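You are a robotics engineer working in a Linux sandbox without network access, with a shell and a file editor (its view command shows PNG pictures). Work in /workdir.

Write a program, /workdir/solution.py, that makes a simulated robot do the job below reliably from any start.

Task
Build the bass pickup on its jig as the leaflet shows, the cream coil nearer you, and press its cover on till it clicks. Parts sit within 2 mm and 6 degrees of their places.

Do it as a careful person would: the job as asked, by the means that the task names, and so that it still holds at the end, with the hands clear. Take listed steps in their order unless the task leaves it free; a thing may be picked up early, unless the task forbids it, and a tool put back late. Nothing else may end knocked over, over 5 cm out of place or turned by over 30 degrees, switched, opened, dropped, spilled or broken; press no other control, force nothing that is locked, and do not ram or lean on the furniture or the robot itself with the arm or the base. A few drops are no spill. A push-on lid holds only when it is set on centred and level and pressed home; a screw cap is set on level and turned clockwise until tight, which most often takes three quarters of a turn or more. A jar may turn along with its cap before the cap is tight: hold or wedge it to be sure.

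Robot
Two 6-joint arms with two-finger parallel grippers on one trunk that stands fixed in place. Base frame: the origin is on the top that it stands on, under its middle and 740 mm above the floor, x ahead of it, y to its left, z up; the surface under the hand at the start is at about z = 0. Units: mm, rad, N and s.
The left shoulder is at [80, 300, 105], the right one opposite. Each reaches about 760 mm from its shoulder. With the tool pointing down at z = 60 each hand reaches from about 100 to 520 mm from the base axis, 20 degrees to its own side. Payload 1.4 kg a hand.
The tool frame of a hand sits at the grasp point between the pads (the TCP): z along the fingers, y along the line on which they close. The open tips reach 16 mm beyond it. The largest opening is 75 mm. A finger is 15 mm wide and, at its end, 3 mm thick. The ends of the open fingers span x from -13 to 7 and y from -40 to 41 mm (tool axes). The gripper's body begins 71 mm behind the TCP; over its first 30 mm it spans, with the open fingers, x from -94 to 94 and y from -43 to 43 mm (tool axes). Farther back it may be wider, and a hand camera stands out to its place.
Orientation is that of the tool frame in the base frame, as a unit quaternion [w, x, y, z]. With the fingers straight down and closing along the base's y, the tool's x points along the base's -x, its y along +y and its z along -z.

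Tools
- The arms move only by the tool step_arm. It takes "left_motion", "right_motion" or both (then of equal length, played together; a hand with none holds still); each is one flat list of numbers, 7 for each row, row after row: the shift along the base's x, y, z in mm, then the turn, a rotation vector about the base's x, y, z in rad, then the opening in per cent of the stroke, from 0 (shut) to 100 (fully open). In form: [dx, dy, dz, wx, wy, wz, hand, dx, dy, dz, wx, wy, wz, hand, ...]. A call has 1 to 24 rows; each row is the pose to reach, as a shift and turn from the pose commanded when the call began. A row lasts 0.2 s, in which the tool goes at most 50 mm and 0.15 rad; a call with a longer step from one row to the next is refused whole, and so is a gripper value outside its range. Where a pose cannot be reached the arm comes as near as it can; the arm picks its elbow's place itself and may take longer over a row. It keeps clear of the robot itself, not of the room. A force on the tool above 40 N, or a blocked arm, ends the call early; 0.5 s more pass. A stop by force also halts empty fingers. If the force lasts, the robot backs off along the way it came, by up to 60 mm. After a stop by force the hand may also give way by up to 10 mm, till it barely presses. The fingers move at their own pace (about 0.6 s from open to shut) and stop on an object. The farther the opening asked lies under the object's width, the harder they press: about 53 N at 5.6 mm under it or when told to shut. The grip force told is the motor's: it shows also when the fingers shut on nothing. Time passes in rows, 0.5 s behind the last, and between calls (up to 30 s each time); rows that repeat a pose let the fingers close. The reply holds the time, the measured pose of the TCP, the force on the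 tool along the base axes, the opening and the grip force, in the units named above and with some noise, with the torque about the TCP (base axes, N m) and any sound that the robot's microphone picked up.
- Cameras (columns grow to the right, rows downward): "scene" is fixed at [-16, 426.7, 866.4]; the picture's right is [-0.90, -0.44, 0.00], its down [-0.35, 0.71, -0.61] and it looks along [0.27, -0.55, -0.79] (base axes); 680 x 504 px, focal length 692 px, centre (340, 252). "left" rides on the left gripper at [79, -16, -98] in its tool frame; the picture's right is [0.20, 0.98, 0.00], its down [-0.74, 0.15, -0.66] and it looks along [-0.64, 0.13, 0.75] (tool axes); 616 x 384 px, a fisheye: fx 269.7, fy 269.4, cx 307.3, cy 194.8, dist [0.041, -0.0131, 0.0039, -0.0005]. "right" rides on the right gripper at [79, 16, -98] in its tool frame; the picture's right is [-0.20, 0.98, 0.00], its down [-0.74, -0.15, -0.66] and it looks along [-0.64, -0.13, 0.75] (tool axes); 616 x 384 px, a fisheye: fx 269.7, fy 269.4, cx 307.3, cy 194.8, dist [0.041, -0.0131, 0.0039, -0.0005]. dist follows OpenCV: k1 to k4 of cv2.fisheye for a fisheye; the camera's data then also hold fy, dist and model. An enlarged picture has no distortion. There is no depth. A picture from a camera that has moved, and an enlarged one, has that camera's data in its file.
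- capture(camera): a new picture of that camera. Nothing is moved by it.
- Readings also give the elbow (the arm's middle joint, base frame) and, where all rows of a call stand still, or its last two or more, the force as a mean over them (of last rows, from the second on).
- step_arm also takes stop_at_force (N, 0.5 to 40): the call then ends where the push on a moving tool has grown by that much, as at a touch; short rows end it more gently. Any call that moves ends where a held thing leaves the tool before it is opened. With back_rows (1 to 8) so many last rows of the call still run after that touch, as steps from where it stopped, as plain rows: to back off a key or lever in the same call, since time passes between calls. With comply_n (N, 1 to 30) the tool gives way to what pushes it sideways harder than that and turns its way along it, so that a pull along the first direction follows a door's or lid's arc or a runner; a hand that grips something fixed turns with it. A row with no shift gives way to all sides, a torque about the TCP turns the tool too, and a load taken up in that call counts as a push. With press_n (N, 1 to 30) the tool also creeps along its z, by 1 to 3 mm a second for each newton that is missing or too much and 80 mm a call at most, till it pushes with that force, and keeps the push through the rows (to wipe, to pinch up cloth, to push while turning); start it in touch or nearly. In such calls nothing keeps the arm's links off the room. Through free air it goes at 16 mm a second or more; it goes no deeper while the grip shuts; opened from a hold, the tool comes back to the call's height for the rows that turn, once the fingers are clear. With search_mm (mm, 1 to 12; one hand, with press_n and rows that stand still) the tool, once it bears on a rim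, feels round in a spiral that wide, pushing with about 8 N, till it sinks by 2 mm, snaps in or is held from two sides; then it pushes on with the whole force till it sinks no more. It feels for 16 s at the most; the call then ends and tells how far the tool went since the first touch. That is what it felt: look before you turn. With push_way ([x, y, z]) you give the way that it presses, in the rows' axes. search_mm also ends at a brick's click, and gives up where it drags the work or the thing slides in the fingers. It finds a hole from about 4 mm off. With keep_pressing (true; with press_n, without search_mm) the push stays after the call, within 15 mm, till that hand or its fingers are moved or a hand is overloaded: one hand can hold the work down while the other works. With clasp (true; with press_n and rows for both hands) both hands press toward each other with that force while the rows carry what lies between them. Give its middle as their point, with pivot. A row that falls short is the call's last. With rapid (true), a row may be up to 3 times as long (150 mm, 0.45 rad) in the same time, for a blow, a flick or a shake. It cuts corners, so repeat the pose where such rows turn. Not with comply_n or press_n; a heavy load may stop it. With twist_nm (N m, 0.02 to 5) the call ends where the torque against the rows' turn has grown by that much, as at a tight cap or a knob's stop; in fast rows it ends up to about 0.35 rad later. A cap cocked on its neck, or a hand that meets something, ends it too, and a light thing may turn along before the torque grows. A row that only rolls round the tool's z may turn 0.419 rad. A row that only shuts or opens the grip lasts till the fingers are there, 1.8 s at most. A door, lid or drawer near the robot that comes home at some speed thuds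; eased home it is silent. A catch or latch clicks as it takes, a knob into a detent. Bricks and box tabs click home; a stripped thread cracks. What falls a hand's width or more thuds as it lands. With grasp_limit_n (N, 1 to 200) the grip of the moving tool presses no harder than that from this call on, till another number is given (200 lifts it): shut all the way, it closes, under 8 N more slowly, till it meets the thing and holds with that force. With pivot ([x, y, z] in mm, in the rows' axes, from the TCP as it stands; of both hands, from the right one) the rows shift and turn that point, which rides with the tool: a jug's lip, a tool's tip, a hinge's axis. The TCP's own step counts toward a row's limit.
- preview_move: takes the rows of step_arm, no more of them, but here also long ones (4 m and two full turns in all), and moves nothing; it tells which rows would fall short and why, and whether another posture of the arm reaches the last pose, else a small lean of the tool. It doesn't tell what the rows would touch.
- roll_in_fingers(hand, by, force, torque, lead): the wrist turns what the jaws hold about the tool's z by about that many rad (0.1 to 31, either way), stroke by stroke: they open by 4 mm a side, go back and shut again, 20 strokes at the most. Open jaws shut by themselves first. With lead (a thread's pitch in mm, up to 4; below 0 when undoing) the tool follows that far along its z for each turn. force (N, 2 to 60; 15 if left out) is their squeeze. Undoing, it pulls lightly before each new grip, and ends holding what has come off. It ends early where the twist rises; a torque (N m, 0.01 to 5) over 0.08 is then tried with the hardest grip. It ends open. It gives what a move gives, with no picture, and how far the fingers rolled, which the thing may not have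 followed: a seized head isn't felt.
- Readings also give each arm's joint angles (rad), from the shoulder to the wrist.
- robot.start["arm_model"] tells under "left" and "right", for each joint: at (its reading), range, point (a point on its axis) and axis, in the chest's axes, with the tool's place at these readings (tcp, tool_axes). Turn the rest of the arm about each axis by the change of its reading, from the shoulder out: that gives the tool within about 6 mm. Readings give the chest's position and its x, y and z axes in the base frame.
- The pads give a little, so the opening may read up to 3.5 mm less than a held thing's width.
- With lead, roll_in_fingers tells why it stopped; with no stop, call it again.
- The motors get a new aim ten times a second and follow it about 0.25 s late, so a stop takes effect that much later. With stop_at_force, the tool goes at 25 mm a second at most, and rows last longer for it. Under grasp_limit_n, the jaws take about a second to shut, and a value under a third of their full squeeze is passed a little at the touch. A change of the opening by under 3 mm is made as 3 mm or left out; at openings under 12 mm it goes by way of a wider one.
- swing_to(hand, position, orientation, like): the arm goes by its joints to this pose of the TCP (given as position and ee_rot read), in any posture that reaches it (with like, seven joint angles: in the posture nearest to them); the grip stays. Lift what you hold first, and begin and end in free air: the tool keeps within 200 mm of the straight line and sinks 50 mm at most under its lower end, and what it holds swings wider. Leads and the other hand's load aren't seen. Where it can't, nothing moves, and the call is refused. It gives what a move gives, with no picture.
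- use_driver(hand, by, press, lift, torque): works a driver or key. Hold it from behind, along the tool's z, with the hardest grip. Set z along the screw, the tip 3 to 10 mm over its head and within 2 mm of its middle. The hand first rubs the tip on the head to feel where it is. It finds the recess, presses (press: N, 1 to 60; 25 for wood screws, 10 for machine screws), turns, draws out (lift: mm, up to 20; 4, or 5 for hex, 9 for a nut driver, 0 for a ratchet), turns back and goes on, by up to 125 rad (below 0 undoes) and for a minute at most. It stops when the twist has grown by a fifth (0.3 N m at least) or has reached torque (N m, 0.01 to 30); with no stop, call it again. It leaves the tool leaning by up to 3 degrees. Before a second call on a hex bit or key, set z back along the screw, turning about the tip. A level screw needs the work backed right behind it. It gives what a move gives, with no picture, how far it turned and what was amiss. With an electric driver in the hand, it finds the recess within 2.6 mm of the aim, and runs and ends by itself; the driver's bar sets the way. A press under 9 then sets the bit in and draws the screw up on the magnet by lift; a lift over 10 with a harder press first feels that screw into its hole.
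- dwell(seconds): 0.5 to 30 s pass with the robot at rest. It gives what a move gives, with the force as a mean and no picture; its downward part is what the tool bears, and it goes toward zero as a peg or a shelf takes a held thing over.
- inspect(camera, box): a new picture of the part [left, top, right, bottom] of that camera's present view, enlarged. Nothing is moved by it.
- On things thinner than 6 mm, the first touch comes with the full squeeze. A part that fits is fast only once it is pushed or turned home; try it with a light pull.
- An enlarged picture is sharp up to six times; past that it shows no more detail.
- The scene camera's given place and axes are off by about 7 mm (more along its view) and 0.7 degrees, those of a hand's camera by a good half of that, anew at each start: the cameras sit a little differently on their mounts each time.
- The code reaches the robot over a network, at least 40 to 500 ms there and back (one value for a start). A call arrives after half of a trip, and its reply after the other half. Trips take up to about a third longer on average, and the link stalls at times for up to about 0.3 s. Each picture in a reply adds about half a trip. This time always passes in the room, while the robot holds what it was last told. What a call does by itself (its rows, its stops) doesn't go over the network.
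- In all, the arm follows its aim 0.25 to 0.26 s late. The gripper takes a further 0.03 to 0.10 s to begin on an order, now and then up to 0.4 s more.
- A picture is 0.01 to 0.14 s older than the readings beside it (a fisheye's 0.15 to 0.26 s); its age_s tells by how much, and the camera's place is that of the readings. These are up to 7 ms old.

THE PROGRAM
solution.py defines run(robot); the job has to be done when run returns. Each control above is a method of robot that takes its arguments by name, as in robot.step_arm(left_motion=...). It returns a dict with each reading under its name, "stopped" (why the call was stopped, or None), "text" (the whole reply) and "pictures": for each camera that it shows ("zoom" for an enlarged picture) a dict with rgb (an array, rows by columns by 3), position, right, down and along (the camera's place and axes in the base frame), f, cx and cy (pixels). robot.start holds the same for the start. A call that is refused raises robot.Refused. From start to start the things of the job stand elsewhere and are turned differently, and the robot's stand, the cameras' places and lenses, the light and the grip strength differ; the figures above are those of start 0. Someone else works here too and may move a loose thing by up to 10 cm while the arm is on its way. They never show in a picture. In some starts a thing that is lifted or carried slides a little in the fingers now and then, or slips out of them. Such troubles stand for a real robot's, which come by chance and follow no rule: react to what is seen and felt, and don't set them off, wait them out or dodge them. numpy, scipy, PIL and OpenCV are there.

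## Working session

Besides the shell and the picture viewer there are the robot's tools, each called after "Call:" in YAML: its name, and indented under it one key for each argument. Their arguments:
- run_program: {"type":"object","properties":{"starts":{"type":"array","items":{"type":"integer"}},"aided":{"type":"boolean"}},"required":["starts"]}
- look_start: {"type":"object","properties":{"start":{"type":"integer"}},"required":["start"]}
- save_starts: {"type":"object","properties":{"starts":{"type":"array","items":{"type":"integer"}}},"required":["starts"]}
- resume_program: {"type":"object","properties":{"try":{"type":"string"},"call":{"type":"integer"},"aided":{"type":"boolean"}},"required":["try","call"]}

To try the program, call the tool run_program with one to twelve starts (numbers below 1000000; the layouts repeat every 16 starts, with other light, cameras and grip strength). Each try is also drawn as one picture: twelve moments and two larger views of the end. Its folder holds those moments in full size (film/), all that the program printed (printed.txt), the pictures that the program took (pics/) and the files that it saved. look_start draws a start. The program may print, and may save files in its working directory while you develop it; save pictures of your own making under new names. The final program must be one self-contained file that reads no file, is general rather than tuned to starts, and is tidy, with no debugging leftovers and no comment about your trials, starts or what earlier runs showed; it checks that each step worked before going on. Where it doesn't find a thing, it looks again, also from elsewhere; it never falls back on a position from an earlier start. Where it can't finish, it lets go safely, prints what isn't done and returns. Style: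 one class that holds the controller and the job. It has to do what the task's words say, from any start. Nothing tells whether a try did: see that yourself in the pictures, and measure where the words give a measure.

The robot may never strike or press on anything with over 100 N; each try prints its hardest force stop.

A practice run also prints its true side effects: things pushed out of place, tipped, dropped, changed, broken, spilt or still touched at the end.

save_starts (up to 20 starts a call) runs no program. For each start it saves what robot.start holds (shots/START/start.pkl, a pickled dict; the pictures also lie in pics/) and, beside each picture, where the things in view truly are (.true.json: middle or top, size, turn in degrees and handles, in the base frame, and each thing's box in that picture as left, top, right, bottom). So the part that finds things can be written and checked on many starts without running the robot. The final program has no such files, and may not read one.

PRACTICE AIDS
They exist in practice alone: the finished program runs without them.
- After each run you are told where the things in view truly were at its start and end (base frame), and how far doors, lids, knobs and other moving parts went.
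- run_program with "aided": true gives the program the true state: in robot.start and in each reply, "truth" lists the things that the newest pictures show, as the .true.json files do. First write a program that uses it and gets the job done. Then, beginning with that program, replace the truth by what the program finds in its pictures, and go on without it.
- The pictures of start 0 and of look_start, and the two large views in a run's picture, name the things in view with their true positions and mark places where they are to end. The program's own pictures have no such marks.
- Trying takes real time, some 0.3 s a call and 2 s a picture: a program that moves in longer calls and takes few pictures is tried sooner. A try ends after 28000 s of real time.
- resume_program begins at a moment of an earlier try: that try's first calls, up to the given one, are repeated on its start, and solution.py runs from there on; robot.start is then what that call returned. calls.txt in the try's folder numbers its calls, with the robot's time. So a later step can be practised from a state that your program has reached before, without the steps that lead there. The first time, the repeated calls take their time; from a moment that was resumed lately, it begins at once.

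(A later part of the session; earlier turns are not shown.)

```bash
cd /workdir; cat dev/src/h_hand.py
```

```text
    # -------------------------------------------------------------------- handling

    def check_grip(self):
        if self.held and self.gap < KINDS[self.held.kind].width - 4.2:
            part, self.held = self.held, None
            self.forget(part)
            raise self.Setback(f"the {part.kind} slipped out of the fingers")

    def approach(self, part, seat):
        """Brings the open hand over a part; gives the hand's pose for the grasp in the part's frame."""
        for _ in range(3):
            grip, self.opening = self.plan_pick(part, seat)
            hand = part.pose @ grip
            self.travel(shift(z=max(CRUISE - hand[2, 3], 20)) @ hand)
            if self.track(part, rough=True):
                return grip
        raise self.Setback(f"the {part.kind} does not stay in one place")

    def feel_top(self, part, grip):
        """Touches a part with the shut fingers, as a picture tells its distance too roughly for a shallow grip."""
        top = apply(part.pose, (0, 0, KINDS[part.kind].top))
        sight = (self.hand @ self.mount)[:3, 3] - top
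        R = (part.pose @ grip)[:3, :3]
        hand = frame(R, top - R @ [np.clip(-60 * R[2, 0], -5.6, 5.6), 0, 0.2])
        opening, self.opening = self.opening, 0
        self.glide(shift(z=4) @ hand, 2.5)
        self.bear_down(2)
        higher = self.hand[2, 3] - hand[2, 3]
        self.note("felt", higher, self.reading["right_wrist_force"])  #D
        self.glide(shift(z=7) @ self.hand, 4)
        self.set_opening(opening)
        if abs(higher) > 4.5:
            raise self.Setback(f"the {part.kind} was not felt where it was seen")
        part.pose = shift(*sight * higher / sight[2]) @ part.pose

    def pick(self, part, seat):
        kind = KINDS[part.kind]
        grip = self.approach(part, seat)
        self.tried.append(part.pose @ grip)
        self.glide(shift(z=min(kind.top - kind.grip, 8) + 7) @ part.pose @ grip, 15)
        if not self.track(part, rough=False):
            raise self.Setback(f"the {part.kind} has moved")
        if kind.top - kind.grip < 5 and part.kind != "plate":
            self.feel_top(part, grip)
        hand = part.pose @ grip
        self.glide(shift(z=6) @ hand, 6, stop_at_force=9)
        for _ in range(4):
            self.glide(hand, 4, stop_at_force=9)
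            miss = offset(self.hand, hand)
            self.note("down", miss[:3], self.reading["right_wrist_force"])  #D
            if norm(miss[:2]) < 1.5 and abs(self.hand[2, 3] - hand[2, 3]) < 0.7:
                break
        if self.hand[2, 3] - hand[2, 3] > min(kind.top - kind.grip - 0.8, 3):
            raise self.Setback(f"the fingers did not get down beside the {part.kind}")
        self.close_on(part)

    def close_on(self, part):
        kind = KINDS[part.kind]
        self.set_opening(0, grasp_limit_n=kind.squeeze)
        self.note("grip", self.gap, self.reading["right_grip_force"])  #D
        if not kind.width - 3.8 < self.gap < kind.width + 0.7:
            self.set_opening(kind.width + 12)
            self.forget(part)
            raise self.Setback(f"the fingers did not close on the {part.kind}")
        seen = inv(self.hand) @ part.pose
        middle = apply(seen, (0, 0, kind.grip))
        pitch = np.degrees(np.arctan2(-seen[0, 2], -seen[2, 2]))
        part.grasp = shift(middle[0], 0, middle[2]) @ DOWN @ turn(0, pitch) @ shift(z=-kind.grip)
        self.note("grasp", offset(part.grasp, seen) * [1, 1, 1, 57, 57, 57])  #D
        self.held, part.home = part, self.hand
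        self.take_in(self.reading)
        self.sight_held(self.look(CLOSE))

    def aim(self, host, local):
        """From a new picture, the pose that the held part has to reach."""
        self.check_grip()
        view = self.look(WIDE if host is self.jig else CLOSE)
        self.sight_held(view)
        drift = self.sight_build(view)
        if host is self.jig:
            return drift @ host.pose @ local
        view.camera = inv(drift) @ view.camera
        return drift @ self.fit(view, host, spread(0.25, 0.05, 0.05, 0.25), 2).pose @ local

    def line_up(self, host, local):
        """Brings the held part to just over its seat, and gives that seat."""
        part, kind = self.held, KINDS[self.held.kind]
        ends = corners(*kind.blocks[0][3:5], 0, 0)
        for look in range(4):
            seat = self.aim(host, local)
            above = part.pose[2, 3] - seat[2, 3]
            miss = np.abs(apply(shift(z=-above) @ part.pose, ends) - apply(seat, ends)).max()
            self.note("aim", offset(seat, part.pose) * [1, 1, 1, 57, 57, 57], miss)  #D
            if look == 3 or miss < 0.5 * look + 0.4 and above < kind.lead + 7:
                return seat
            self.glide(shift(z=kind.lead + 4.5) @ seat @ inv(part.grasp), 12, shake=True)

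    def stands_at(self, level):
        """Corrects how the held part hangs in the fingers, knowing the level that it stands on."""
        part, kind = self.held, KINDS[self.held.kind]
        sight = (self.hand @ self.mount)[:3, 3] - apply(part.pose, (-kind.blocks[0][3], 0, kind.top))
        self.note("stands", level - part.pose[2, 3])  #D
        part.pose = shift(*sight * (level - part.pose[2, 3]) / sight[2]) @ part.pose
        part.grasp = inv(self.hand) @ part.pose

    def wiggle(self, host, local, radius):
        """Circles and twists the held part under a light push till it drops in; gives its height over the seat."""
        part, kind = self.held, KINDS[self.held.kind]
        seat = self.line_up(host, local)
        self.glide(shift(z=kind.lead + 1) @ seat @ inv(part.grasp), 2.5)
        flat = frame(self.hand[:3, :3].T)
        moves = []
        for k in range(24):
            size = radius * np.clip(min(k - 1, 11 - k / 2) / 4, 0, 1)
            twist = 0 if part.kind == "pole" else size / 2 * np.sin(1.6 * k)
            moves.append(flat @ shift(size * np.cos(k), size * np.sin(k)) @ turn(twist) @ inv(flat))
        self.bear_down(2 + radius / 3, moves)
        self.note("at", offset(seat, part.pose) * [1, 1, 1, 57, 57, 57], self.reading["right_wrist_force"])  #D
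        seat = self.aim(host, local)
        height = part.pose[2, 3] - seat[2, 3]
        if part.kind == "pole" and abs(height - kind.lead) < 4.5:
            self.stands_at(seat[2, 3] + kind.lead)
        return height

    def tip_in(self, host, local, radius):
        """Feeds one end of a held bar into its bracket and lays it down; gives its height over the seat.

        The height is felt against that of the brackets' tops, which the bar is first stood on.
        """
        part = self.held

        def posture(along, across, yaw, tip):
            return shift(along - 34, across) @ turn(yaw, -tip) @ shift(34)

        seat = self.line_up(host, local @ shift(y=3.2 if local[1, 3] * local[0, 0] > 0 else -3.2))
        self.bear_down(3)
        self.stands_at(seat[2, 3] + 2)
        rim, entry = self.hand[2, 3], posture(2.5, 0, 0, 2.5)
        self.glide(shift(z=3) @ self.hand, 4)
        self.glide(shift(z=5 + rim - self.hand[2, 3]) @ self.aim(host, local) @ entry @ inv(part.grasp), 4, shake=True)
        moves = []
        for k in range(48):
            sway = np.sin(k * np.pi / 3)
            moves.append(posture(np.interp(k, (10, 20, 28, 38, 44), (2.5, -3, -2, -2, 0)),
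                                 sway * radius * np.interp(k, (22, 28), (1, 0)),
                                 sway * radius * np.interp(k, (26, 30, 38, 45), (0, 0.75, 0.75, 0)),
                                 np.interp(k, (22, 28), (2.5, 0))))
        self.bear_down(3, [part.grasp @ inv(entry) @ move @ inv(part.grasp) for move in moves])
        return self.hand[2, 3] - rim + 2

    def place(self, part, host, local):
        kind = KINDS[part.kind]
        plan = self.plan_release(part, part.grasp, host.pose @ local)
        if not plan:
            raise self.Setback(f"the {part.kind} cannot be brought to its seat as it is held")
        _, hand, pose, _ = plan
        local = inv(host.pose) @ pose
        self.travel(shift(z=max(kind.lead + 12, CRUISE - pose[2, 3])) @ hand)
        for radius in (2, 2.5, 3.5):
            height = (self.tip_in if part.kind in BARS else self.wiggle)(host, local, radius)
            self.note("HEIGHT", height, self.reading["right_wrist_force"])  #D
            self.check_grip()
            if height < kind.caught:
                return self.let_go()
            self.glide(shift(z=kind.lead + 4.5 - height) @ self.hand, 4, shake=True)
        raise self.Setback(f"the {part.kind} does not go into its seat")

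    def let_go(self):
        width = KINDS[self.held.kind].width
        self.held = None
        self.set_opening(max(width + 6, 12.5))
        self.glide(shift(z=22) @ self.hand, 6)

    def put_back(self):
        """Sets the held part down where it was taken from."""
        part = self.held
        self.travel(shift(z=max(CRUISE - part.home[2, 3], 20)) @ part.home)
        self.glide(shift(z=6) @ part.home, 10, stop_at_force=9)
        self.bear_down(2)
        self.let_go()

    def press(self, part, force):
        """Pushes on the middle of a part with the shut fingers; tells whether that made a click."""
        top = shift(*apply(part.pose, (0, 0, KINDS[part.kind].top))) @ turn(heading(self.jig.pose))
        plan = self.best_reachable([(tilt, top @ turn(yaw, -tilt) @ DOWN) for yaw in (180, 0) for tilt in (0, 10)], 20)
        if not plan:
            raise self.Setback(f"the {part.kind} cannot be reached to press it")
        self.set_opening(0)
        self.travel(shift(z=16) @ plan[1])
        self.glide(shift(z=7) @ plan[1], 8, shake=True)
        self.glide(shift(z=2) @ plan[1], 4)
        self.bear_down(force, [np.eye(4)] * 12)
        self.note("press", force, offset(plan[1], self.hand)[:3], self.reading["right_wrist_force"])  #D
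        clicked = "click" in self.reading["text"].lower()
        self.glide(shift(z=22) @ plan[1], 8)
        return clicked

    def seat_error(self, part, seat):
        """Looks at a part that was let go; gives how far its worst corner is off its seat, across and upward."""
        views = []
        for side in (False, True) if part.kind in BARS else (False,):
            if side:
                self.travel(shift(*seat[:3, 3]) @ turn(heading(self.jig.pose) + 90) @ shift(25, 0, 34) @ DOWN)
            views.append(self.look(CLOSE))
            views[-1].camera = inv(self.sight_build(views[-1])) @ views[-1].camera
        starts, fits = [shift(z=z) @ seat for z in np.linspace(0, min(KINDS[part.kind].lead, 12), 4)], []
        for part.pose in starts:
            if part.kind == "pole":
                fit = self.fit(views[0], part, spread(0.25, 2, 0.3, 0.1), 4)
                fits.append((fit.share, fit.pose))
            else:
                self.locate(part, views, spread(1.5, 1.5, 2, 1.5), 4, 0.2)
                fits.append((min(self.locate(part, views, spread(0.3, 0.3, 0.7, 0.3), 2, 0.2), default=0), part.pose))
        share, part.pose = max(fits, key=lambda fit: fit[0])
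        ends = corners(*KINDS[part.kind].blocks[0][3:5], 0, 0)
        miss = np.abs(apply(inv(seat) @ part.pose, ends) - ends)
        self.note("SEAT", offset(seat, part.pose) * [1, 1, 1, 57, 57, 57], miss[:, :2].max(), miss[:, 2].max(), [f[0] for f in fits])  #D
        if share < 0.6:
            self.forget(part)
            raise self.Setback(f"the {part.kind} does not show in its seat")
        return miss[:, :2].max(), miss[:, 2].max()

    # --------------------------------------------------------------------- the job

    def settle(self, part, seat):
        """Makes sure that a part that was let go is home, with a push where it hangs."""
        across, height = self.seat_error(part, seat)
        if part.kind == "cover" and across < 2.5 and height < 8:
            for force in (20, 30):
                part.clicked = self.press(part, force)
                if part.clicked:
                    break
            across, height = self.seat_error(part, seat)
        elif across < 1.6 and height > 1.1 and KINDS[part.kind].lead > 2:
            self.press(part, 8)
            across, height = self.seat_error(part, seat)
        if across > 1.6 or height > (1.6 if part.kind in BARS else 2.2):
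            part.rating = np.inf
            raise self.Setback(f"the {part.kind} is {across:.1f} mm beside and {height:.1f} mm over its seat")
        part.pose = shift(*part.pose[:2, 3], seat[2, 3]) @ turn(heading(part.pose))
        part.built = True

    def build(self, kind, host, local):
        """Takes a part of this kind to its place on the host, trying again after setbacks."""
        self.tried = []
        for _ in range(8):
            try:
                if self.held:
                    self.put_back()
                part = self.choose(kind)
                self.note("==", kind, part.pose[:3, 3], lean(part.pose), self.reading["t"])  #D
                self.pick(part, host.pose @ local)
                self.place(part, host, local)
                self.settle(part, host.pose @ local)
                return part
            except self.Setback as setback:
                print(f"Trying again: {setback}.")
                self.note("SETBACK", setback)  #D
        raise self.Setback(f"the {kind} could not be put in its place")

    def run(self):
        self.park_left_arm()
        self.survey()
        self.find_jig()
        self.calibrate()
        self.find_parts()
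        plate = self.build("plate", self.jig, shift(z=JIG))
        self.build("magnet", plate, shift(z=SHEET))
        for y in (19.5, -19.5):
            self.build("spacer", plate, shift(0, y, SHEET))
        coils = [self.build(kind, plate, shift(0, y, SHEET + 6)) for kind, y in (("black coil", ROW), ("cream coil", -ROW))]
        for coil, x in product(coils, POLE_PLACES):
            self.build("pole", coil, shift(x, 0, -6))
        self.build("cover", plate, shift(z=SHEET))
        self.rise()
```

```bash
cd /workdir; cat dev/src/e_see.py dev/src/f_find.py
```

```text
    # ---------------------------------------------------------------------- seeing

    def look(self, box=WIDE):
        view = make_view(self.robot.inspect(camera="right", box=box)["pictures"]["zoom"])
        view.q, view.gap = self.q, self.gap
        self.set_camera(view)
        self.seen(view)  #D
        return view

    def set_camera(self, view):
        """Gives a view its camera's pose, and masks the hand out of it."""
        hand = self.pose_at(view.q + self.errors)
        view.camera, view.mask = hand @ self.mount, np.zeros_like(view.mask)
        view.mask = masked(view, [apply(hand, body) for body in hand_bodies(view.gap)])

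    def open_edges(self, view, part):
        """The edges of a part that no other thing hides in a view."""
        eye = view.camera[:3, 3]
        edges = pole_edges(apply(inv(part.pose), eye)) if part.kind == "pole" else KINDS[part.kind].edges
        for thing in self.things:
            if thing is not part and norm(thing.pose[:2, 3] - part.pose[:2, 3]) < 170 and thing.kind != "bench":
                edges = edges[~hidden_by(thing, eye, apply(part.pose, edges[:, :3]))]
        return edges

    def fit(self, view, part, sigma, reach=4, moved=np.eye(4)):
        fit = fit_edges(view, part.pose @ moved, self.open_edges(view, part), sigma, reach=reach)
        self.fitted(view, part, fit)  #D
        return fit

    def locate(self, part, views, sigma, reach, least=0.5):
        """Refines a part's pose from the views that show `least` of it; tells how well each agrees."""
        fits = []
        for view in views:
            if in_sight(view.mask, pixels(view, apply(part.pose, KINDS[part.kind].edges[:, :3]))).mean() > least:
                fits.append(self.fit(view, part, sigma, reach))
        information, pull = np.diag(0.1 / sigma ** 2), np.zeros(6)
        for fit in fits:
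            W = weight_of(4 * fit.information, spread(0.3, 0.3, 0.2, 0.2)) * (fit.share / max(f.share + 1e-6 for f in fits)) ** 4
            information, pull = information + W.T @ W, pull + W.T @ W @ offset(part.pose, fit.pose)
        part.pose = nudge(part.pose, np.linalg.solve(information, pull))
        return [fit.share for fit in fits if fit.count > 20]

    def survey(self, aside=0):
        """Takes pictures of the whole bench, from places that lie `aside` degrees off the usual ones."""
        self.rise()
        self.set_opening(0)
        self.views = []
        for radius, bearing, yaw, tilt, z in SURVEY:
            self.travel(self.shoulder @ turn(bearing - aside) @ shift(radius - aside, 0, z) @ turn(0, -tilt) @ turn(yaw) @ DOWN)
            self.views.append(self.look())

    def find_jig(self):
        edges, options = KINDS["jig"].edges, []
        for view in self.views:
            for score, pose in match_outline(view, edges, JIG, 1, (0.95, 1.02)):
                fit = fit_edges(view, pose, edges, spread(10, 10, 4, 5), reach=9)
                if fit.share > 0.8 and fit.count > 90:
                    options.append((score * fit.share * fit.count, fit.pose))
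        if not options:
            raise self.Setback("the jig was not found")
        pose = max(options, key=lambda option: option[0])[1]
        self.jig = new_thing("jig", shift(*pose[:2, 3]) @ turn(heading(pose) % 180 - 180))

    def see_fingers(self):
        """Where the camera sees the fingers: their pose in its frame and a weight, for each opening."""
        mount, sights = self.mount, []
        for width in (75, 15, 0):
            self.set_opening(width)
            view = self.look(FINGERS)
            view.camera, view.mask = mount, np.zeros_like(view.mask)
            edges = finger_edges(self.gap if width else -2.22)
            pose = np.eye(4) if sights else slide_onto(view, np.eye(4), edges, view.mask, 60, np.arange(0.88, 1.13, 0.02))
            fit = fit_edges(view, pose, edges, spread(4, 4, 0.4, 0.4), reach=3 if sights else 6)
            self.note("fingers", fit.share)  #D
            mount = inv(fit.pose) @ mount
            sights.append((inv(mount), weight_of(4 * fit.information, spread(0.03, 0.03, 0.05, 0.05))))
        return sights

    def calibrate(self):
        """Finds the joints' errors, the camera's place on the hand and the jig's pose together."""
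        views, edges = list(self.views), KINDS["jig"].edges
        jig, mount = self.jig.pose, self.mount
        for out, z, yaw, pitch, roll in ((25, 80, -45, 0, 0), (25, 65, 0, 0, 0), (10, 65, 45, -15, 0),
                                         (15, 65, 90, 0, 0), (15, 65, 130, 0, -10), (-45, 62, 20, 0, 0)):
            pose = shift(*jig[:2, 3], z) @ turn(yaw) @ shift(out) @ turn(0, pitch, roll) @ DOWN
            if self.within_reach(pose):
                self.travel(pose)
                views.append(self.look())
        fingers = self.see_fingers()

        def model(x):
            return np.r_[0, x[:5]], nudge(mount, x[5:11]), nudge(jig, [*x[11:13], 0, 0, 0, x[13]])

        def misfit(x):
            errors, camera, pose = model(x)
            return np.concatenate([W @ offset(self.pose_at(q + errors) @ camera @ seen, pose) for q, seen, W in sights]
                                  + [W @ offset(camera @ seen, np.eye(4)) for seen, W in fingers]
                                  + [x[:5] / np.radians([0.4, 1, 1.3, 1.3, 3]), x[5:8] / 5, x[8:11] / 0.006])

        x = np.zeros(14)
        for rough in (True, False):
            sights = []
            for view in views:
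                pose = self.jig.pose
                if len(visible_edges(view, pose, edges, view.mask)[0]) > 100:
                    pose = slide_onto(view, pose, edges, view.mask, 44, (0.95, 1, 1.05)) if rough else pose
                    fit = fit_edges(view, pose, edges, spread(10, 10, 4, 5), reach=9 if rough else 3)
                    if fit.share > 0.8:
                        sights.append((view.q, inv(view.camera) @ fit.pose,
                                       weight_of(fit.information, spread(0.6, 0.4, 0.15, 0.15))))
            if len(sights) < 4:
                raise self.Setback("the jig showed in too few pictures to calibrate the arm")
            x = least_squares(misfit, x, x_scale="jac", loss="soft_l1").x
            self.errors, self.mount, self.jig.pose = model(x)
            for view in views:
                self.set_camera(view)
        self.note("cal", len(sights), np.degrees(x[:5]), x[5:8], self.jig.pose[:2, 3], np.std(misfit(x)))  #D
        self.wood = np.nanmedian([colour_at(view, apply(self.jig.pose, KINDS["jig"].face)) for view in views], axis=0)
        self.things.append(self.jig)
        self.take_in(self.reading)

    def sight_build(self, view):
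        """The move that takes the jig and the parts built on it to where a view shows them."""
        hand = shift(*(view.camera @ inv(self.mount))[:3, 3])
        group = [thing for thing in self.things if thing is self.jig or thing.built and thing.kind != "pole"]
        edges = np.vstack([carried(inv(hand) @ thing.pose, self.open_edges(view, thing)) for thing in group])
        fit = fit_edges(view, hand, edges, spread(2, 0.8, 0.3, 0.4), reach=6)
        self.fitted(view, None, fit, edges)  #D
        if fit.share < 0.45:
            raise self.Setback("the jig does not show where it was")
        return fit.pose @ inv(hand)

    def sight_held(self, view):
        """Measures anew how the held part lies in the fingers, allowing that it has slid."""
        part = self.held
        steady = np.r_[0.4, 0.15, 0.2, np.radians([0.6, 0.3, 0.3])]
        fits = [self.fit(view, part, steady, 3)]
        if fits[0].share < 0.92:
            loose = np.r_[4, 0.2, 3, np.radians([1, 8, 0.4])]
            fits += [self.fit(view, part, steady * [3, 1, 1, 1, 1, 1], 3, shift(x)) for x in (-3.2, -1.6, 1.6, 3.2)]
            fits += [self.fit(view, part, loose, reach) for reach in (6, 12)]
        handicaps = (0, 0.06, 0.04, 0.04, 0.06, 0.1, 0.1)
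        fit = max(zip(fits, handicaps), key=lambda option: option[0].share - option[1])[0]
        if fit.share < 0.4:
            raise self.Setback(f"the {part.kind} does not show in the fingers")
        self.note("held", fit.share, offset(part.pose, fit.pose) * [1, 1, 1, 57, 57, 57])  #D
        part.pose, part.grasp = fit.pose, inv(self.hand) @ fit.pose

    # --------------------------------------------------------------------- finding

    def has_tint(self, kind, rgb):
        red, green, blue = np.moveaxis(rgb / self.wood + 1e-3, -1, 0)
        tint = np.stack([(red + green + blue) / 3, green / red, blue / green, red * blue / green ** 2], -1)
        return ((tint > KINDS[kind].tint[0]) & (tint < KINDS[kind].tint[1])).all(-1)

    def inland(self, point):
        """How far inside the bench's borders a point lies."""
        corner, depth = self.borders
        column, row = np.clip(np.rint(point[:2] - corner), 0, np.array(depth.shape[::-1]) - 1).astype(int)
        return depth[row, column]

    def search(self, kind, views, scales):
        """The places where the views show a loose part of this kind, the likeliest first."""
        model, hits, found = KINDS[kind], [], []
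        tilts = ((0, 0), (0, 12), (0, -12), (10, 0), (-10, 0)) if kind == "plate" else ((0, 0),)
        sigma = spread(4, 6, 6 if kind == "plate" else 2, 3)

        def likely(rgb):
            tinted = np.float32(self.has_tint(kind, cv2.GaussianBlur(rgb, (0, 0), 0.8)))
            return np.minimum(cv2.GaussianBlur(tinted, (0, 0), model.width / 4) / 0.4, 1)

        for view in views:
            peaks = [(score, pose) for score, pose in match_outline(view, model.edges, model.level, 20, scales, likely)
                     if score > 0.2 and self.has_tint(kind, colour_at(view, apply(pose, model.face)))
                     and self.inland(pose[:3, 3]) > -model.width / 2
                     and all(norm(pose[:2, 3] - other.pose[:2, 3]) > 15 for other in self.parts(kind, built=True))]
            for score, pose in peaks[:2 + 2 * model.count]:
                fits = [fit_edges(view, pose @ turn(0, *tilt), model.edges, sigma) for tilt in tilts]
                fit = max(fits, key=lambda fit: fit.share)
                hits.append((np.sqrt(score) * fit.share ** 3, fit.pose))
        for rating, pose in sorted(hits, key=lambda hit: -hit[0])[:12]:
            part = new_thing(kind, pose)
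            if rating > 0.1 and all(norm(pose[:2, 3] - other.pose[:2, 3]) > 8 for other in found):
                shares = self.locate(part, views, sigma / 2, 4)
                part.rating = rating * np.mean(shares + [0.6])
                middle = apply(part.pose, (0, 0, model.top / 2))
                if -3 < middle[2] < 60 and self.clearance(middle + [0, 0, 4]) > -1:
                    found.append(part)
        return sorted(found, key=lambda part: -part.rating)

    def grid(self, step):
        """Points of the bench's top within the arm's reach."""
        xs, ys = np.arange(-130, 520, step), np.arange(-190, 500, step)
        return apply(self.shoulder, np.stack(np.meshgrid(xs, ys, [0]), -1)[:, :, 0])

    def find_mat(self):
        grid = self.grid(2) + [0, 0, 8]
        green = overhead(self.views, grid, lambda rgb: np.float32(rgb[..., 1] > rgb[..., ::2].max(2) + 1))[0]
        x, y = np.meshgrid(np.arange(-210, 211, 2), np.arange(-210, 211, 2))
        options = []
        for yaw in range(0, 360, 2):
            along, across = apply(turn(-yaw), np.stack([x, y, 0 * x], -1)).transpose(2, 0, 1)[:2]
            inside = np.maximum(np.abs(along) - 190, np.abs(across) - 62)
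            rack = (np.abs(along - 128) < 62) & (np.abs(across - 15) < 39)
            score = cv2.filter2D(green, -1, np.float32((inside < 12) * np.where((inside < 0) & ~rack, 1, -1)),
                                 borderType=cv2.BORDER_CONSTANT)
            options.append((score.max(), yaw, grid.reshape(-1, 3)[score.argmax(), :2]))
        score, yaw, place = max(options, key=lambda option: option[0])
        self.note("mat", score, yaw, place)  #D
        if score > 3000:
            mat = new_thing("mat", shift(*place) @ turn(yaw))
            self.locate(mat, self.views, spread(3, 0.5, 0.1, 1), 6, 0.3)
            mat.pose = shift(*mat.pose[:2, 3]) @ turn(heading(mat.pose))
            self.things.append(mat)

    def find_poles(self, views, grid):
        """Grey discs and stripes on the bench or the mat, as poles with their ratings."""
        balance = np.float32([1, 0.77, 0.53] / self.wood)
        level = np.median([np.median((view.rgb * balance).mean(2)[view.mask == 0]) for view in views])

        def steel(rgb):
            rgb = rgb * balance
            return np.sqrt(np.clip((1.5 * rgb.min(2) - 0.5 * rgb.max(2)) / level, 0, 2.2))

        floor = np.zeros(grid.shape[:2])
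        for mat in self.parts("mat"):
            floor[distances(mat, grid + [0, 0, 1]) < 0] = 8
        yaws = range(0, 180, 15)
        standing, lying = (overhead(views, grid + (floor + z)[..., None] * [0, 0, 1], steel) for z in (24, 7))
        ratings = np.array([stands_out(standing[0], 0, 0) * standing[1]]
                           + [stands_out(lying[0], np.radians(yaw), 7.5) * lying[1] for yaw in yaws])
        best, poles = ratings.max(0), []
        while best.max() > 0.1:
            row, column = np.unravel_index(best.argmax(), best.shape)
            choice, pose = ratings[:, row, column].argmax(), shift(*grid[row, column, :2], floor[row, column])
            if choice:
                pose = pose @ shift(z=4.75) @ turn(yaws[choice - 1], 90) @ shift(z=-12)
            poles.append(new_thing("pole", pose))
            poles[-1].rating = best.max()
            cv2.circle(best, (int(column), int(row)), 20 if choice else 11, 0, -1)
        return [pole for pole in poles if self.on_open_ground(apply(pole.pose, (0, 0, 12)))]

    def on_open_ground(self, point):
        others = [thing for thing in self.things if thing.kind not in ("bench", "mat", "pole")]
        return all(distances(thing, point[:2].tolist() + [thing.pose[2, 3] + 1]) > 3 for thing in others)

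    def find_borders(self, grid):
        """Outlines the stretch of wood that the jig stands on, with the mat."""
        balance = np.float32([1, 0.77, 0.53] / self.wood)
        colour = overhead(self.views, grid, lambda rgb: 1 - (rgb * balance).min(2) / ((rgb * balance).max(2) + 1e-4))[0]
        wood = cv2.morphologyEx(np.uint8(cv2.medianBlur(colour, 5) > 0.17), cv2.MORPH_OPEN, np.ones((7, 7)))
        for mat in self.parts("mat"):
            wood[distances(mat, grid + [0, 0, 1]) < 3] = 1
        outlines = cv2.findContours(wood, cv2.RETR_EXTERNAL, cv2.CHAIN_APPROX_SIMPLE)[0]
        bench = cv2.fillPoly(np.zeros_like(wood), [max(outlines, key=cv2.contourArea)], 1)
        bench = cv2.morphologyEx(bench, cv2.MORPH_CLOSE, np.ones((17, 17)))
        inside, outside = (cv2.distanceTransform(region, cv2.DIST_L2, 3) for region in (bench, 1 - bench))
        self.borders = grid[0, 0, :2], inside - outside

    def find_parts(self, thorough=False):
        """Makes the map of the loose things anew from the survey's views."""
        self.things = [thing for thing in self.things if thing.built or thing.kind in ("bench", "trunk", "shoulder", "jig")]
        grid = self.grid(1)
        self.find_mat()
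        self.find_borders(grid)
        for kind in ("plate", "cover", "black coil", "cream coil", "magnet", "spacer"):
            wanted = KINDS[kind].count - len(self.parts(kind, built=True))
            if wanted:
                scales = (0.96, 1, 1.05, 1.1, 1.16) if thorough else (0.98, 1.04) if kind == "plate" else (1,)
                found = self.search(kind, self.views, scales)
                self.note("found", kind, *[np.r_[p.pose[:3, 3], p.rating] for p in found[:wanted + 1]])  #D
                self.things += found[:wanted]
        poles = [pole for pole in self.find_poles(self.views, grid)
                 if self.inland(apply(pole.pose, (0, 0, 12))) > (7 if lean(pole.pose) > 45 else -7)]
        self.note("poles", *["%d,%d,%d:%.2f" % (*apply(p.pose, (0, 0, 12)), p.rating) for p in poles[:12]])  #D
        self.things += poles[:11 - len(self.parts("pole", built=True))]
        for thing in self.things[3:]:
            x, y = KINDS[thing.kind].blocks[0][3:5]
            self.ground += list(apply(thing.pose, corners(x + 5, y + 5, 0, 0))[::2, :2])

    def choose(self, kind):
        """The loose part of this kind to take next; the bench is searched again unless one is surely known."""
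        for least, thorough in ((0.35, False), (0.25, True), (0, None)):
            parts = [part for part in self.parts(kind) if part.rating > least]
            if parts:
                return max(parts, key=lambda part: part.rating)
            if thorough is not None:
                self.survey(12 * thorough)
                self.find_parts(thorough)
        raise self.Setback(f"no {kind} was found")

    def track_pole(self, view, pole, rough):
        lying = lean(pole.pose) > 45
        sigma = np.r_[0.3, 3, 3, np.radians([10, 0.1, 0.1])] if lying else spread(3, 0.3, 0.1, 0.1)
        start = new_thing("pole", pole.pose)
        if rough:
            middle = apply(pole.pose, (0, 0, 12))
            grid = np.stack(np.meshgrid(np.arange(-45, 46), np.arange(-45, 46), [0]), -1)[:, :, 0] + middle * [1, 1, 0]
            near = [other for other in self.find_poles([view], grid) if norm(apply(other.pose, (0, 0, 12)) - middle) < 14]
            if not near:
                return Record(share=0)
            start = near[0]
            if (lean(start.pose) > 45) != lying:
                pole.pose = start.pose
                return self.track_pole(view, pole, False)
            start.pose = min(self.alike("pole", start.pose), key=lambda pose: norm(offset(pose, pole.pose)[3:]))
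        return fit_edges(view, start.pose, pole_edges(apply(inv(start.pose), view.camera[:3, 3])), sigma, reach=3 if rough else 6)

    def track(self, part, rough):
        """Corrects a loose part's pose from a new picture; tells whether it lay about where it was expected."""
        view = self.look(WIDE if rough else CLOSE)
        if part.kind == "pole":
            before = part.pose
            fit = self.track_pole(view, part, rough)
            if fit.share: self.fitted(view, part, fit)  #D
        else:
            before, sigma = part.pose, spread(4, 3, 3, 4) if rough else spread(2, 2, 1.5, 2)
            fit = self.fit(view, part, sigma, 9 if rough else 4)
            if fit.share < 0.85 and rough:
                self.forget(part)
                fits = [self.fit(view, other, sigma) for other in self.search(part.kind, [view], (0.96, 1, 1.05))[:2]]
                fit = max([fit] + [other for other in fits if other.share > fit.share + 0.08], key=lambda fit: fit.share)
                self.things.append(part)
        self.note("track", fit.share)  #D
        if fit.share < (0.6 if part.kind == "pole" else 0.7):
            self.forget(part)
            raise self.Setback(f"the {part.kind} is not where it was seen")
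        part.pose = fit.pose
        moved = offset(before, fit.pose)
        return norm(moved[:3]) < 8 and norm(moved[3:]) < (0.3 if part.kind == "pole" else 0.07)
```

```bash
cd /workdir; cat dev/src/g_job.py dev/src/z_dev.py; cat dev/build.py dev/hook_plain.py; cat dev/ed.py; cat dev/show.py
```

```text
    # -------------------------------------------------------------------- planning

    def awkwardness(self, hand, gap, part):
        """A cost for a hand that is near other things, or over ground that has not been seen clear."""
        cloud = hand_cloud(gap)
        points = apply(shift(z=1.5) @ hand, cloud)
        near = [thing for thing in self.things if thing is not part
                and (thing.kind in ("bench", "mat") or norm(thing.pose[:2, 3] - hand[:2, 3]) < 240)]
        room = np.array([(distances(thing, points) + 0.07 * cloud[:, 2]).min() for thing in near])
        sides = ConvexHull(self.ground).equations
        outside = (points[:, :2] @ sides[:, :2].T + sides[:, 2]).max(1) - 0.4 * points[:, 2]
        return (np.exp((1 - np.maximum(room, -2)) / 1.5) + 10 * np.maximum(-room, 0)).sum() \
            + (max(outside.max(), 0) / 20) ** 2 + ((180 - lean(hand)) / 16) ** 2

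    def grasps(self, part):
        """The ways to take a part: its pose in the hand, the yaws that it allows, and a cost."""
        kind = KINDS[part.kind]
        if part.kind == "pole" and lean(part.pose) > 45:
            for tilt in (-70, -62, -55, -48, 55, 62):
                dip = 5.6 * np.cos(np.radians(tilt)) - 3.9
                yield inv(shift(dip * np.sign(-tilt), 0, 17.5) @ turn(0, -tilt) @ DOWN), 0
            return
        for tilt, along in product((0, 10, 18, 25, 32, 39, -10, -20, -28), (0,) if part.kind == "pole" else (0, -9, 9, -18, 18)):
            dip = 0 if part.kind == "pole" else 5.6 * abs(np.sin(np.radians(tilt)))
            yield inv(shift(along, 0, kind.grip + dip) @ turn(0, -tilt) @ DOWN), (along / kind.leeway) ** 2

    def alike(self, kind, pose):
        """The poses in which a part looks the same."""
        if kind == "pole" and lean(pose) > 45:
            level = shift(*apply(pose, (0, 0, 12))) @ turn(np.degrees(np.arctan2(pose[1, 2], pose[0, 2])))
            return [level @ turn(yaw, 90) @ turn(spin) @ shift(z=-12) for yaw in (0, 180) for spin in (0, 180)]
        return [pose @ turn(yaw) for yaw in range(0, 360, 15 if kind == "pole" else 180)]

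    def best_reachable(self, options, rise):
        """The cheapest of (cost, hand pose, ...) that the arm reaches, and from above."""
        for option in sorted(options, key=lambda option: option[0]):
            hand = option[1]
            if self.within_reach(hand) and self.within_reach(shift(z=rise) @ hand, 0.02):
                return option
        return None

    def plan_release(self, part, grasp, seat):
        """A cost, the hand's pose with the part seated, that pose of the part, and the height to let go at."""
        kind, options = KINDS[part.kind], []
        gap = max(kind.width + 6, 12.5)
        fingers = hand_cloud(gap)
        for pose in self.alike(part.kind, seat):
            hand = pose @ inv(grasp)
            if self.within_reach(hand):
                lifts = np.arange(0, kind.drop + 0.01, kind.drop / 12)
                points = apply(hand, fingers) + lifts[:, None, None] * [0, 0, 1]
                free = self.clearance(points, part).min(1) > -0.05
                lift = lifts[free.argmax()] if free.any() else kind.drop
                options.append((self.awkwardness(shift(z=lift) @ hand, gap, part) + lift / 3, hand, pose, lift))
        return self.best_reachable(options, kind.lead + 12)

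    def plan_pick(self, part, seat):
        """The hand's pose in the part's frame and its opening for the best way to its seat."""
        kind, options = KINDS[part.kind], []
        for grasp, cost in self.grasps(part):
            for pose, spare in product(self.alike(part.kind, part.pose), (16, 8)):
                hand, gap = pose @ inv(grasp), kind.width + spare
                if hand[2, 2] < -0.5:
                    repeats = sum(norm(offset(hand, old) * [1, 1, 1, 40, 40, 40]) < 6 for old in self.tried)
                    options.append((cost + 4 * repeats + (spare < 16), hand, gap, grasp))
        releases, best = {}, (np.inf,)
        for cost, hand, gap, grasp in sorted(options, key=lambda option: option[0] + ((180 - lean(option[1])) / 16) ** 2):
            if cost + ((180 - lean(hand)) / 16) ** 2 > best[0]:
                break
            if self.within_reach(hand) and self.within_reach(shift(z=CRUISE - hand[2, 3]) @ hand, 0.02):
                cost += self.awkwardness(hand, gap, part)
                if cost < best[0]:
                    if id(grasp) not in releases:
                        releases[id(grasp)] = self.plan_release(part, grasp, seat)
                    if releases[id(grasp)] and cost + releases[id(grasp)][0] < best[0]:
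                        best = (cost + releases[id(grasp)][0], hand, gap, grasp)
        if best[0] == np.inf:
            raise self.Setback(f"no grasp of the {part.kind} is within reach")
        self.note("plan", best[0], 180 - lean(best[1]), heading(best[1] @ DOWN), best[2], releases[id(best[3])][3])  #D
        part.pose = best[1] @ best[3]
        return inv(best[3]), best[2]



import sys, pickle, time, traceback, os
sys.path.insert(0, '/workdir/dev')
np.set_printoptions(precision=2, suppress=True, linewidth=200)


class Counter:
    def __init__(s, r): s.r = r; s.n = 0; s.start = r.start; s.Refused = r.Refused
    def __getattr__(s, k):
        f = getattr(s.r, k)
        def g(**kw):
            s.n += 1
            return f(**kw)
        return g


class Dev(PickupBuilder):
    def __init__(s, robot):
        s.rec = []; s.out = open('notes.txt', 'w'); s.npic = 0
        super().__init__(Counter(robot))
    def note(s, *a):
        f = lambda x: '%.2f' % x if isinstance(x, (float, np.floating)) else str(np.round(x, 2)) if isinstance(x, (np.ndarray, list)) else str(x)
        print('%d' % s.robot.n, *map(f, a), file=s.out, flush=True)
    def odd(s, options):
        ex = [l for l in s.reading['text'].split('\n') if not l.startswith(('t:', 'left_', 'right_', 'chest', 'right joints allow', 'left joints allow'))]
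        if ex or s.reading['stopped']: s.note('!!', s.reading['stopped'], ' / '.join(ex)[:170])
    def seen(s, view):
        view.n = s.robot.n
        s.rec.append(dict(n=view.n, q=view.q, gap=view.gap, camera=view.camera, f=view.f, centre=view.centre, fits=[], held=s.held.kind if s.held else None,
                          things=[(t.kind, t.pose, t.built) for t in s.things]))
    def fitted(s, view, part, fit, edges=None):
        for r in s.rec[::-1]:
            if r['n'] == view.n:
                r['fits'].append((part.kind if part else 'build', view.camera, part.pose if part else None, fit.pose, fit.share, fit.count,
                                  (edges if part is None else s.open_edges(view, part)).astype(np.float32))); break
        if view.n == s.robot.n: s.note('  fit', part.kind if part else 'build', fit.share, fit.count, *([offset(part.pose, fit.pose) * [1, 1, 1, 57, 57, 57]] if part else []))
    def save(s):
        pickle.dump(dict(rec=s.rec, errors=s.errors, mount=s.mount, jig=s.jig and s.jig.pose, start={k: v for k, v in s.robot.start.items()},
                         things=[(t.kind, t.pose, t.built) for t in s.things]), open('log.pkl', 'wb'))


exec(open('/workdir/dev/hook.py').read())


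def run(robot):
    d = Hook(robot)
    try:
        d.run()
    except Exception:
        print(traceback.format_exc()[-500:]); d.note(traceback.format_exc()[-600:])
    d.note('END t', d.reading['t']); d.save()
import sys,glob,re
mode=sys.argv[1] if len(sys.argv)>1 else 'dev'
F=sorted(glob.glob('/workdir/dev/src/[a-y]_*.py'));s=''.join(open(f).read() for f in F)
if mode=='dev': s+=open('/workdir/dev/src/z_dev.py').read().replace("exec(open('/workdir/dev/hook.py').read())",open('/workdir/dev/hook.py').read())
else: s=''.join(l for l in s.splitlines(True) if not l.rstrip().endswith('#D'))+'\n\ndef run(robot):\n    PickupBuilder(robot).run()\n'
open(sys.argv[2] if len(sys.argv)>2 else '/workdir/solution.py','w').write(s);compile(s,'solution','exec');print(mode,s.count('\n'),'lines')
NAMES={'base plate':'plate','bar magnet':'magnet','maple spacer':'spacer','cream coil':'cream coil','black coil':'black coil','pole piece':'pole','pickup cover':'cover','pickup parts board':'mat'}
class Hook(Dev):
    def build(s,*a):
        try: return super().build(*a)
        finally: s.save()
import re
def rd(f): return open('/workdir/dev/src/'+f).read()
def wr(f,s): open('/workdir/dev/src/'+f,'w').write(s)
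def sub(f,a,b):
    s=rd(f);assert s.count(a)==1,(f,s.count(a),a);wr(f,s.replace(a,b))
def meth(f,name,new):
    """replace the method/function `name` by the text `new`"""
    s=rd(f);m=re.search(r'^( *)def %s\(.*?(?=^\1def |^\1# ---|^\1@|^ {0,3}\S|\Z)'%name if 0 else r'^( *)def %s\('%name,s,flags=re.M);assert m,name
    ind=m.group(1);e=re.compile(r'^(?= {0,%d}\S)'%len(ind),flags=re.M).search(s,s.index('\n',m.start())+1)
    end=e.start() if e else len(s);old=s[m.start():end];tail=old[len(old.rstrip('\n')):]
    wr(f,s[:m.start()]+(new.strip('\n')+tail if new.strip() else '')+s[end:])
# show.py RUN n[:x0,y0,x1,y1] ... [-raw] [-sSIZE]  -> v/s.png
import sys,glob,pickle,json,os
exec(''.join(open(f'/workdir/dev/src/{n}.py').read() for n in('a_head','b_model','c_vision')))
def picfile(run,n): return sorted(glob.glob(f'{run}/pics/*_zoom.png'),key=lambda f:int(os.path.basename(f).split('_')[0]))[n]
def tile(run,arg,size,raw,L):
    n,_,box=arg.partition(':');i=max(k for k,r in enumerate(L['rec']) if r['n']<=int(n));r=L['rec'][i];im=cv2.imread(picfile(run,i))
    b=[int(x) for x in box.split(',')] if box else [0,0,616,616];k=size/(b[2]-b[0])
    im=cv2.resize(im[b[1]:b[3],b[0]:b[2]],None,fx=k,fy=k,interpolation=cv2.INTER_CUBIC if k>1 else cv2.INTER_AREA);best={}
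    for f in r['fits']:
        if f[0] not in best or f[4]>best[f[0]][4]: best[f[0]]=f
    hand=None
    for kind,cam,p0,p1,share,count,E in ([] if raw else best.values()):
        v=Record(camera=cam,f=r['f'],centre=r['centre'],mask=np.zeros((616,616),np.uint8));v.mask=masked(v,[apply(cam@inv(L['mount']),x) for x in hand_bodies(r['gap'])])
        for p in visible_edges(v,p1,E.astype(float),v.mask)[2]: cv2.circle(im,tuple(np.rint(((p+.5-b[:2])*k-.5)*16).astype(int)),14,(0,255,0) if kind=='build' else (0,0,255),-1,cv2.LINE_AA,4)
    cv2.putText(im,os.path.basename(run)[-7:]+' %d '%r['n']+' '.join('%s %.2f'%(k[:5],f[4]) for k,f in best.items()),(3,14),0,.45,(0,255,255),1);return cv2.resize(im,(size,size))
if __name__=='__main__':
    raw='-raw' in sys.argv;size=int(([a[2:] for a in sys.argv if a.startswith('-s')]+[400])[0]);T=[];box=''
    for a in sys.argv[1:]:
        if a.startswith('-b'): box=':'+a[2:] if a[2:] else ''
        elif a.startswith('-'): pass
        elif '_' in a: run=glob.glob('/workdir/runs/'+a.replace('_','_start'))[0];L=pickle.load(open(run+'/log.pkl','rb'))
        else: T.append(tile(run,a if ':' in a else a+box,size,raw,L))
    w=min(len(T),1600//size);T+=[T[0]*0]*(-len(T)%w);cv2.imwrite('/workdir/v/s.png',np.vstack([np.hstack(T[i:i+w]) for i in range(0,len(T),w)]))
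```

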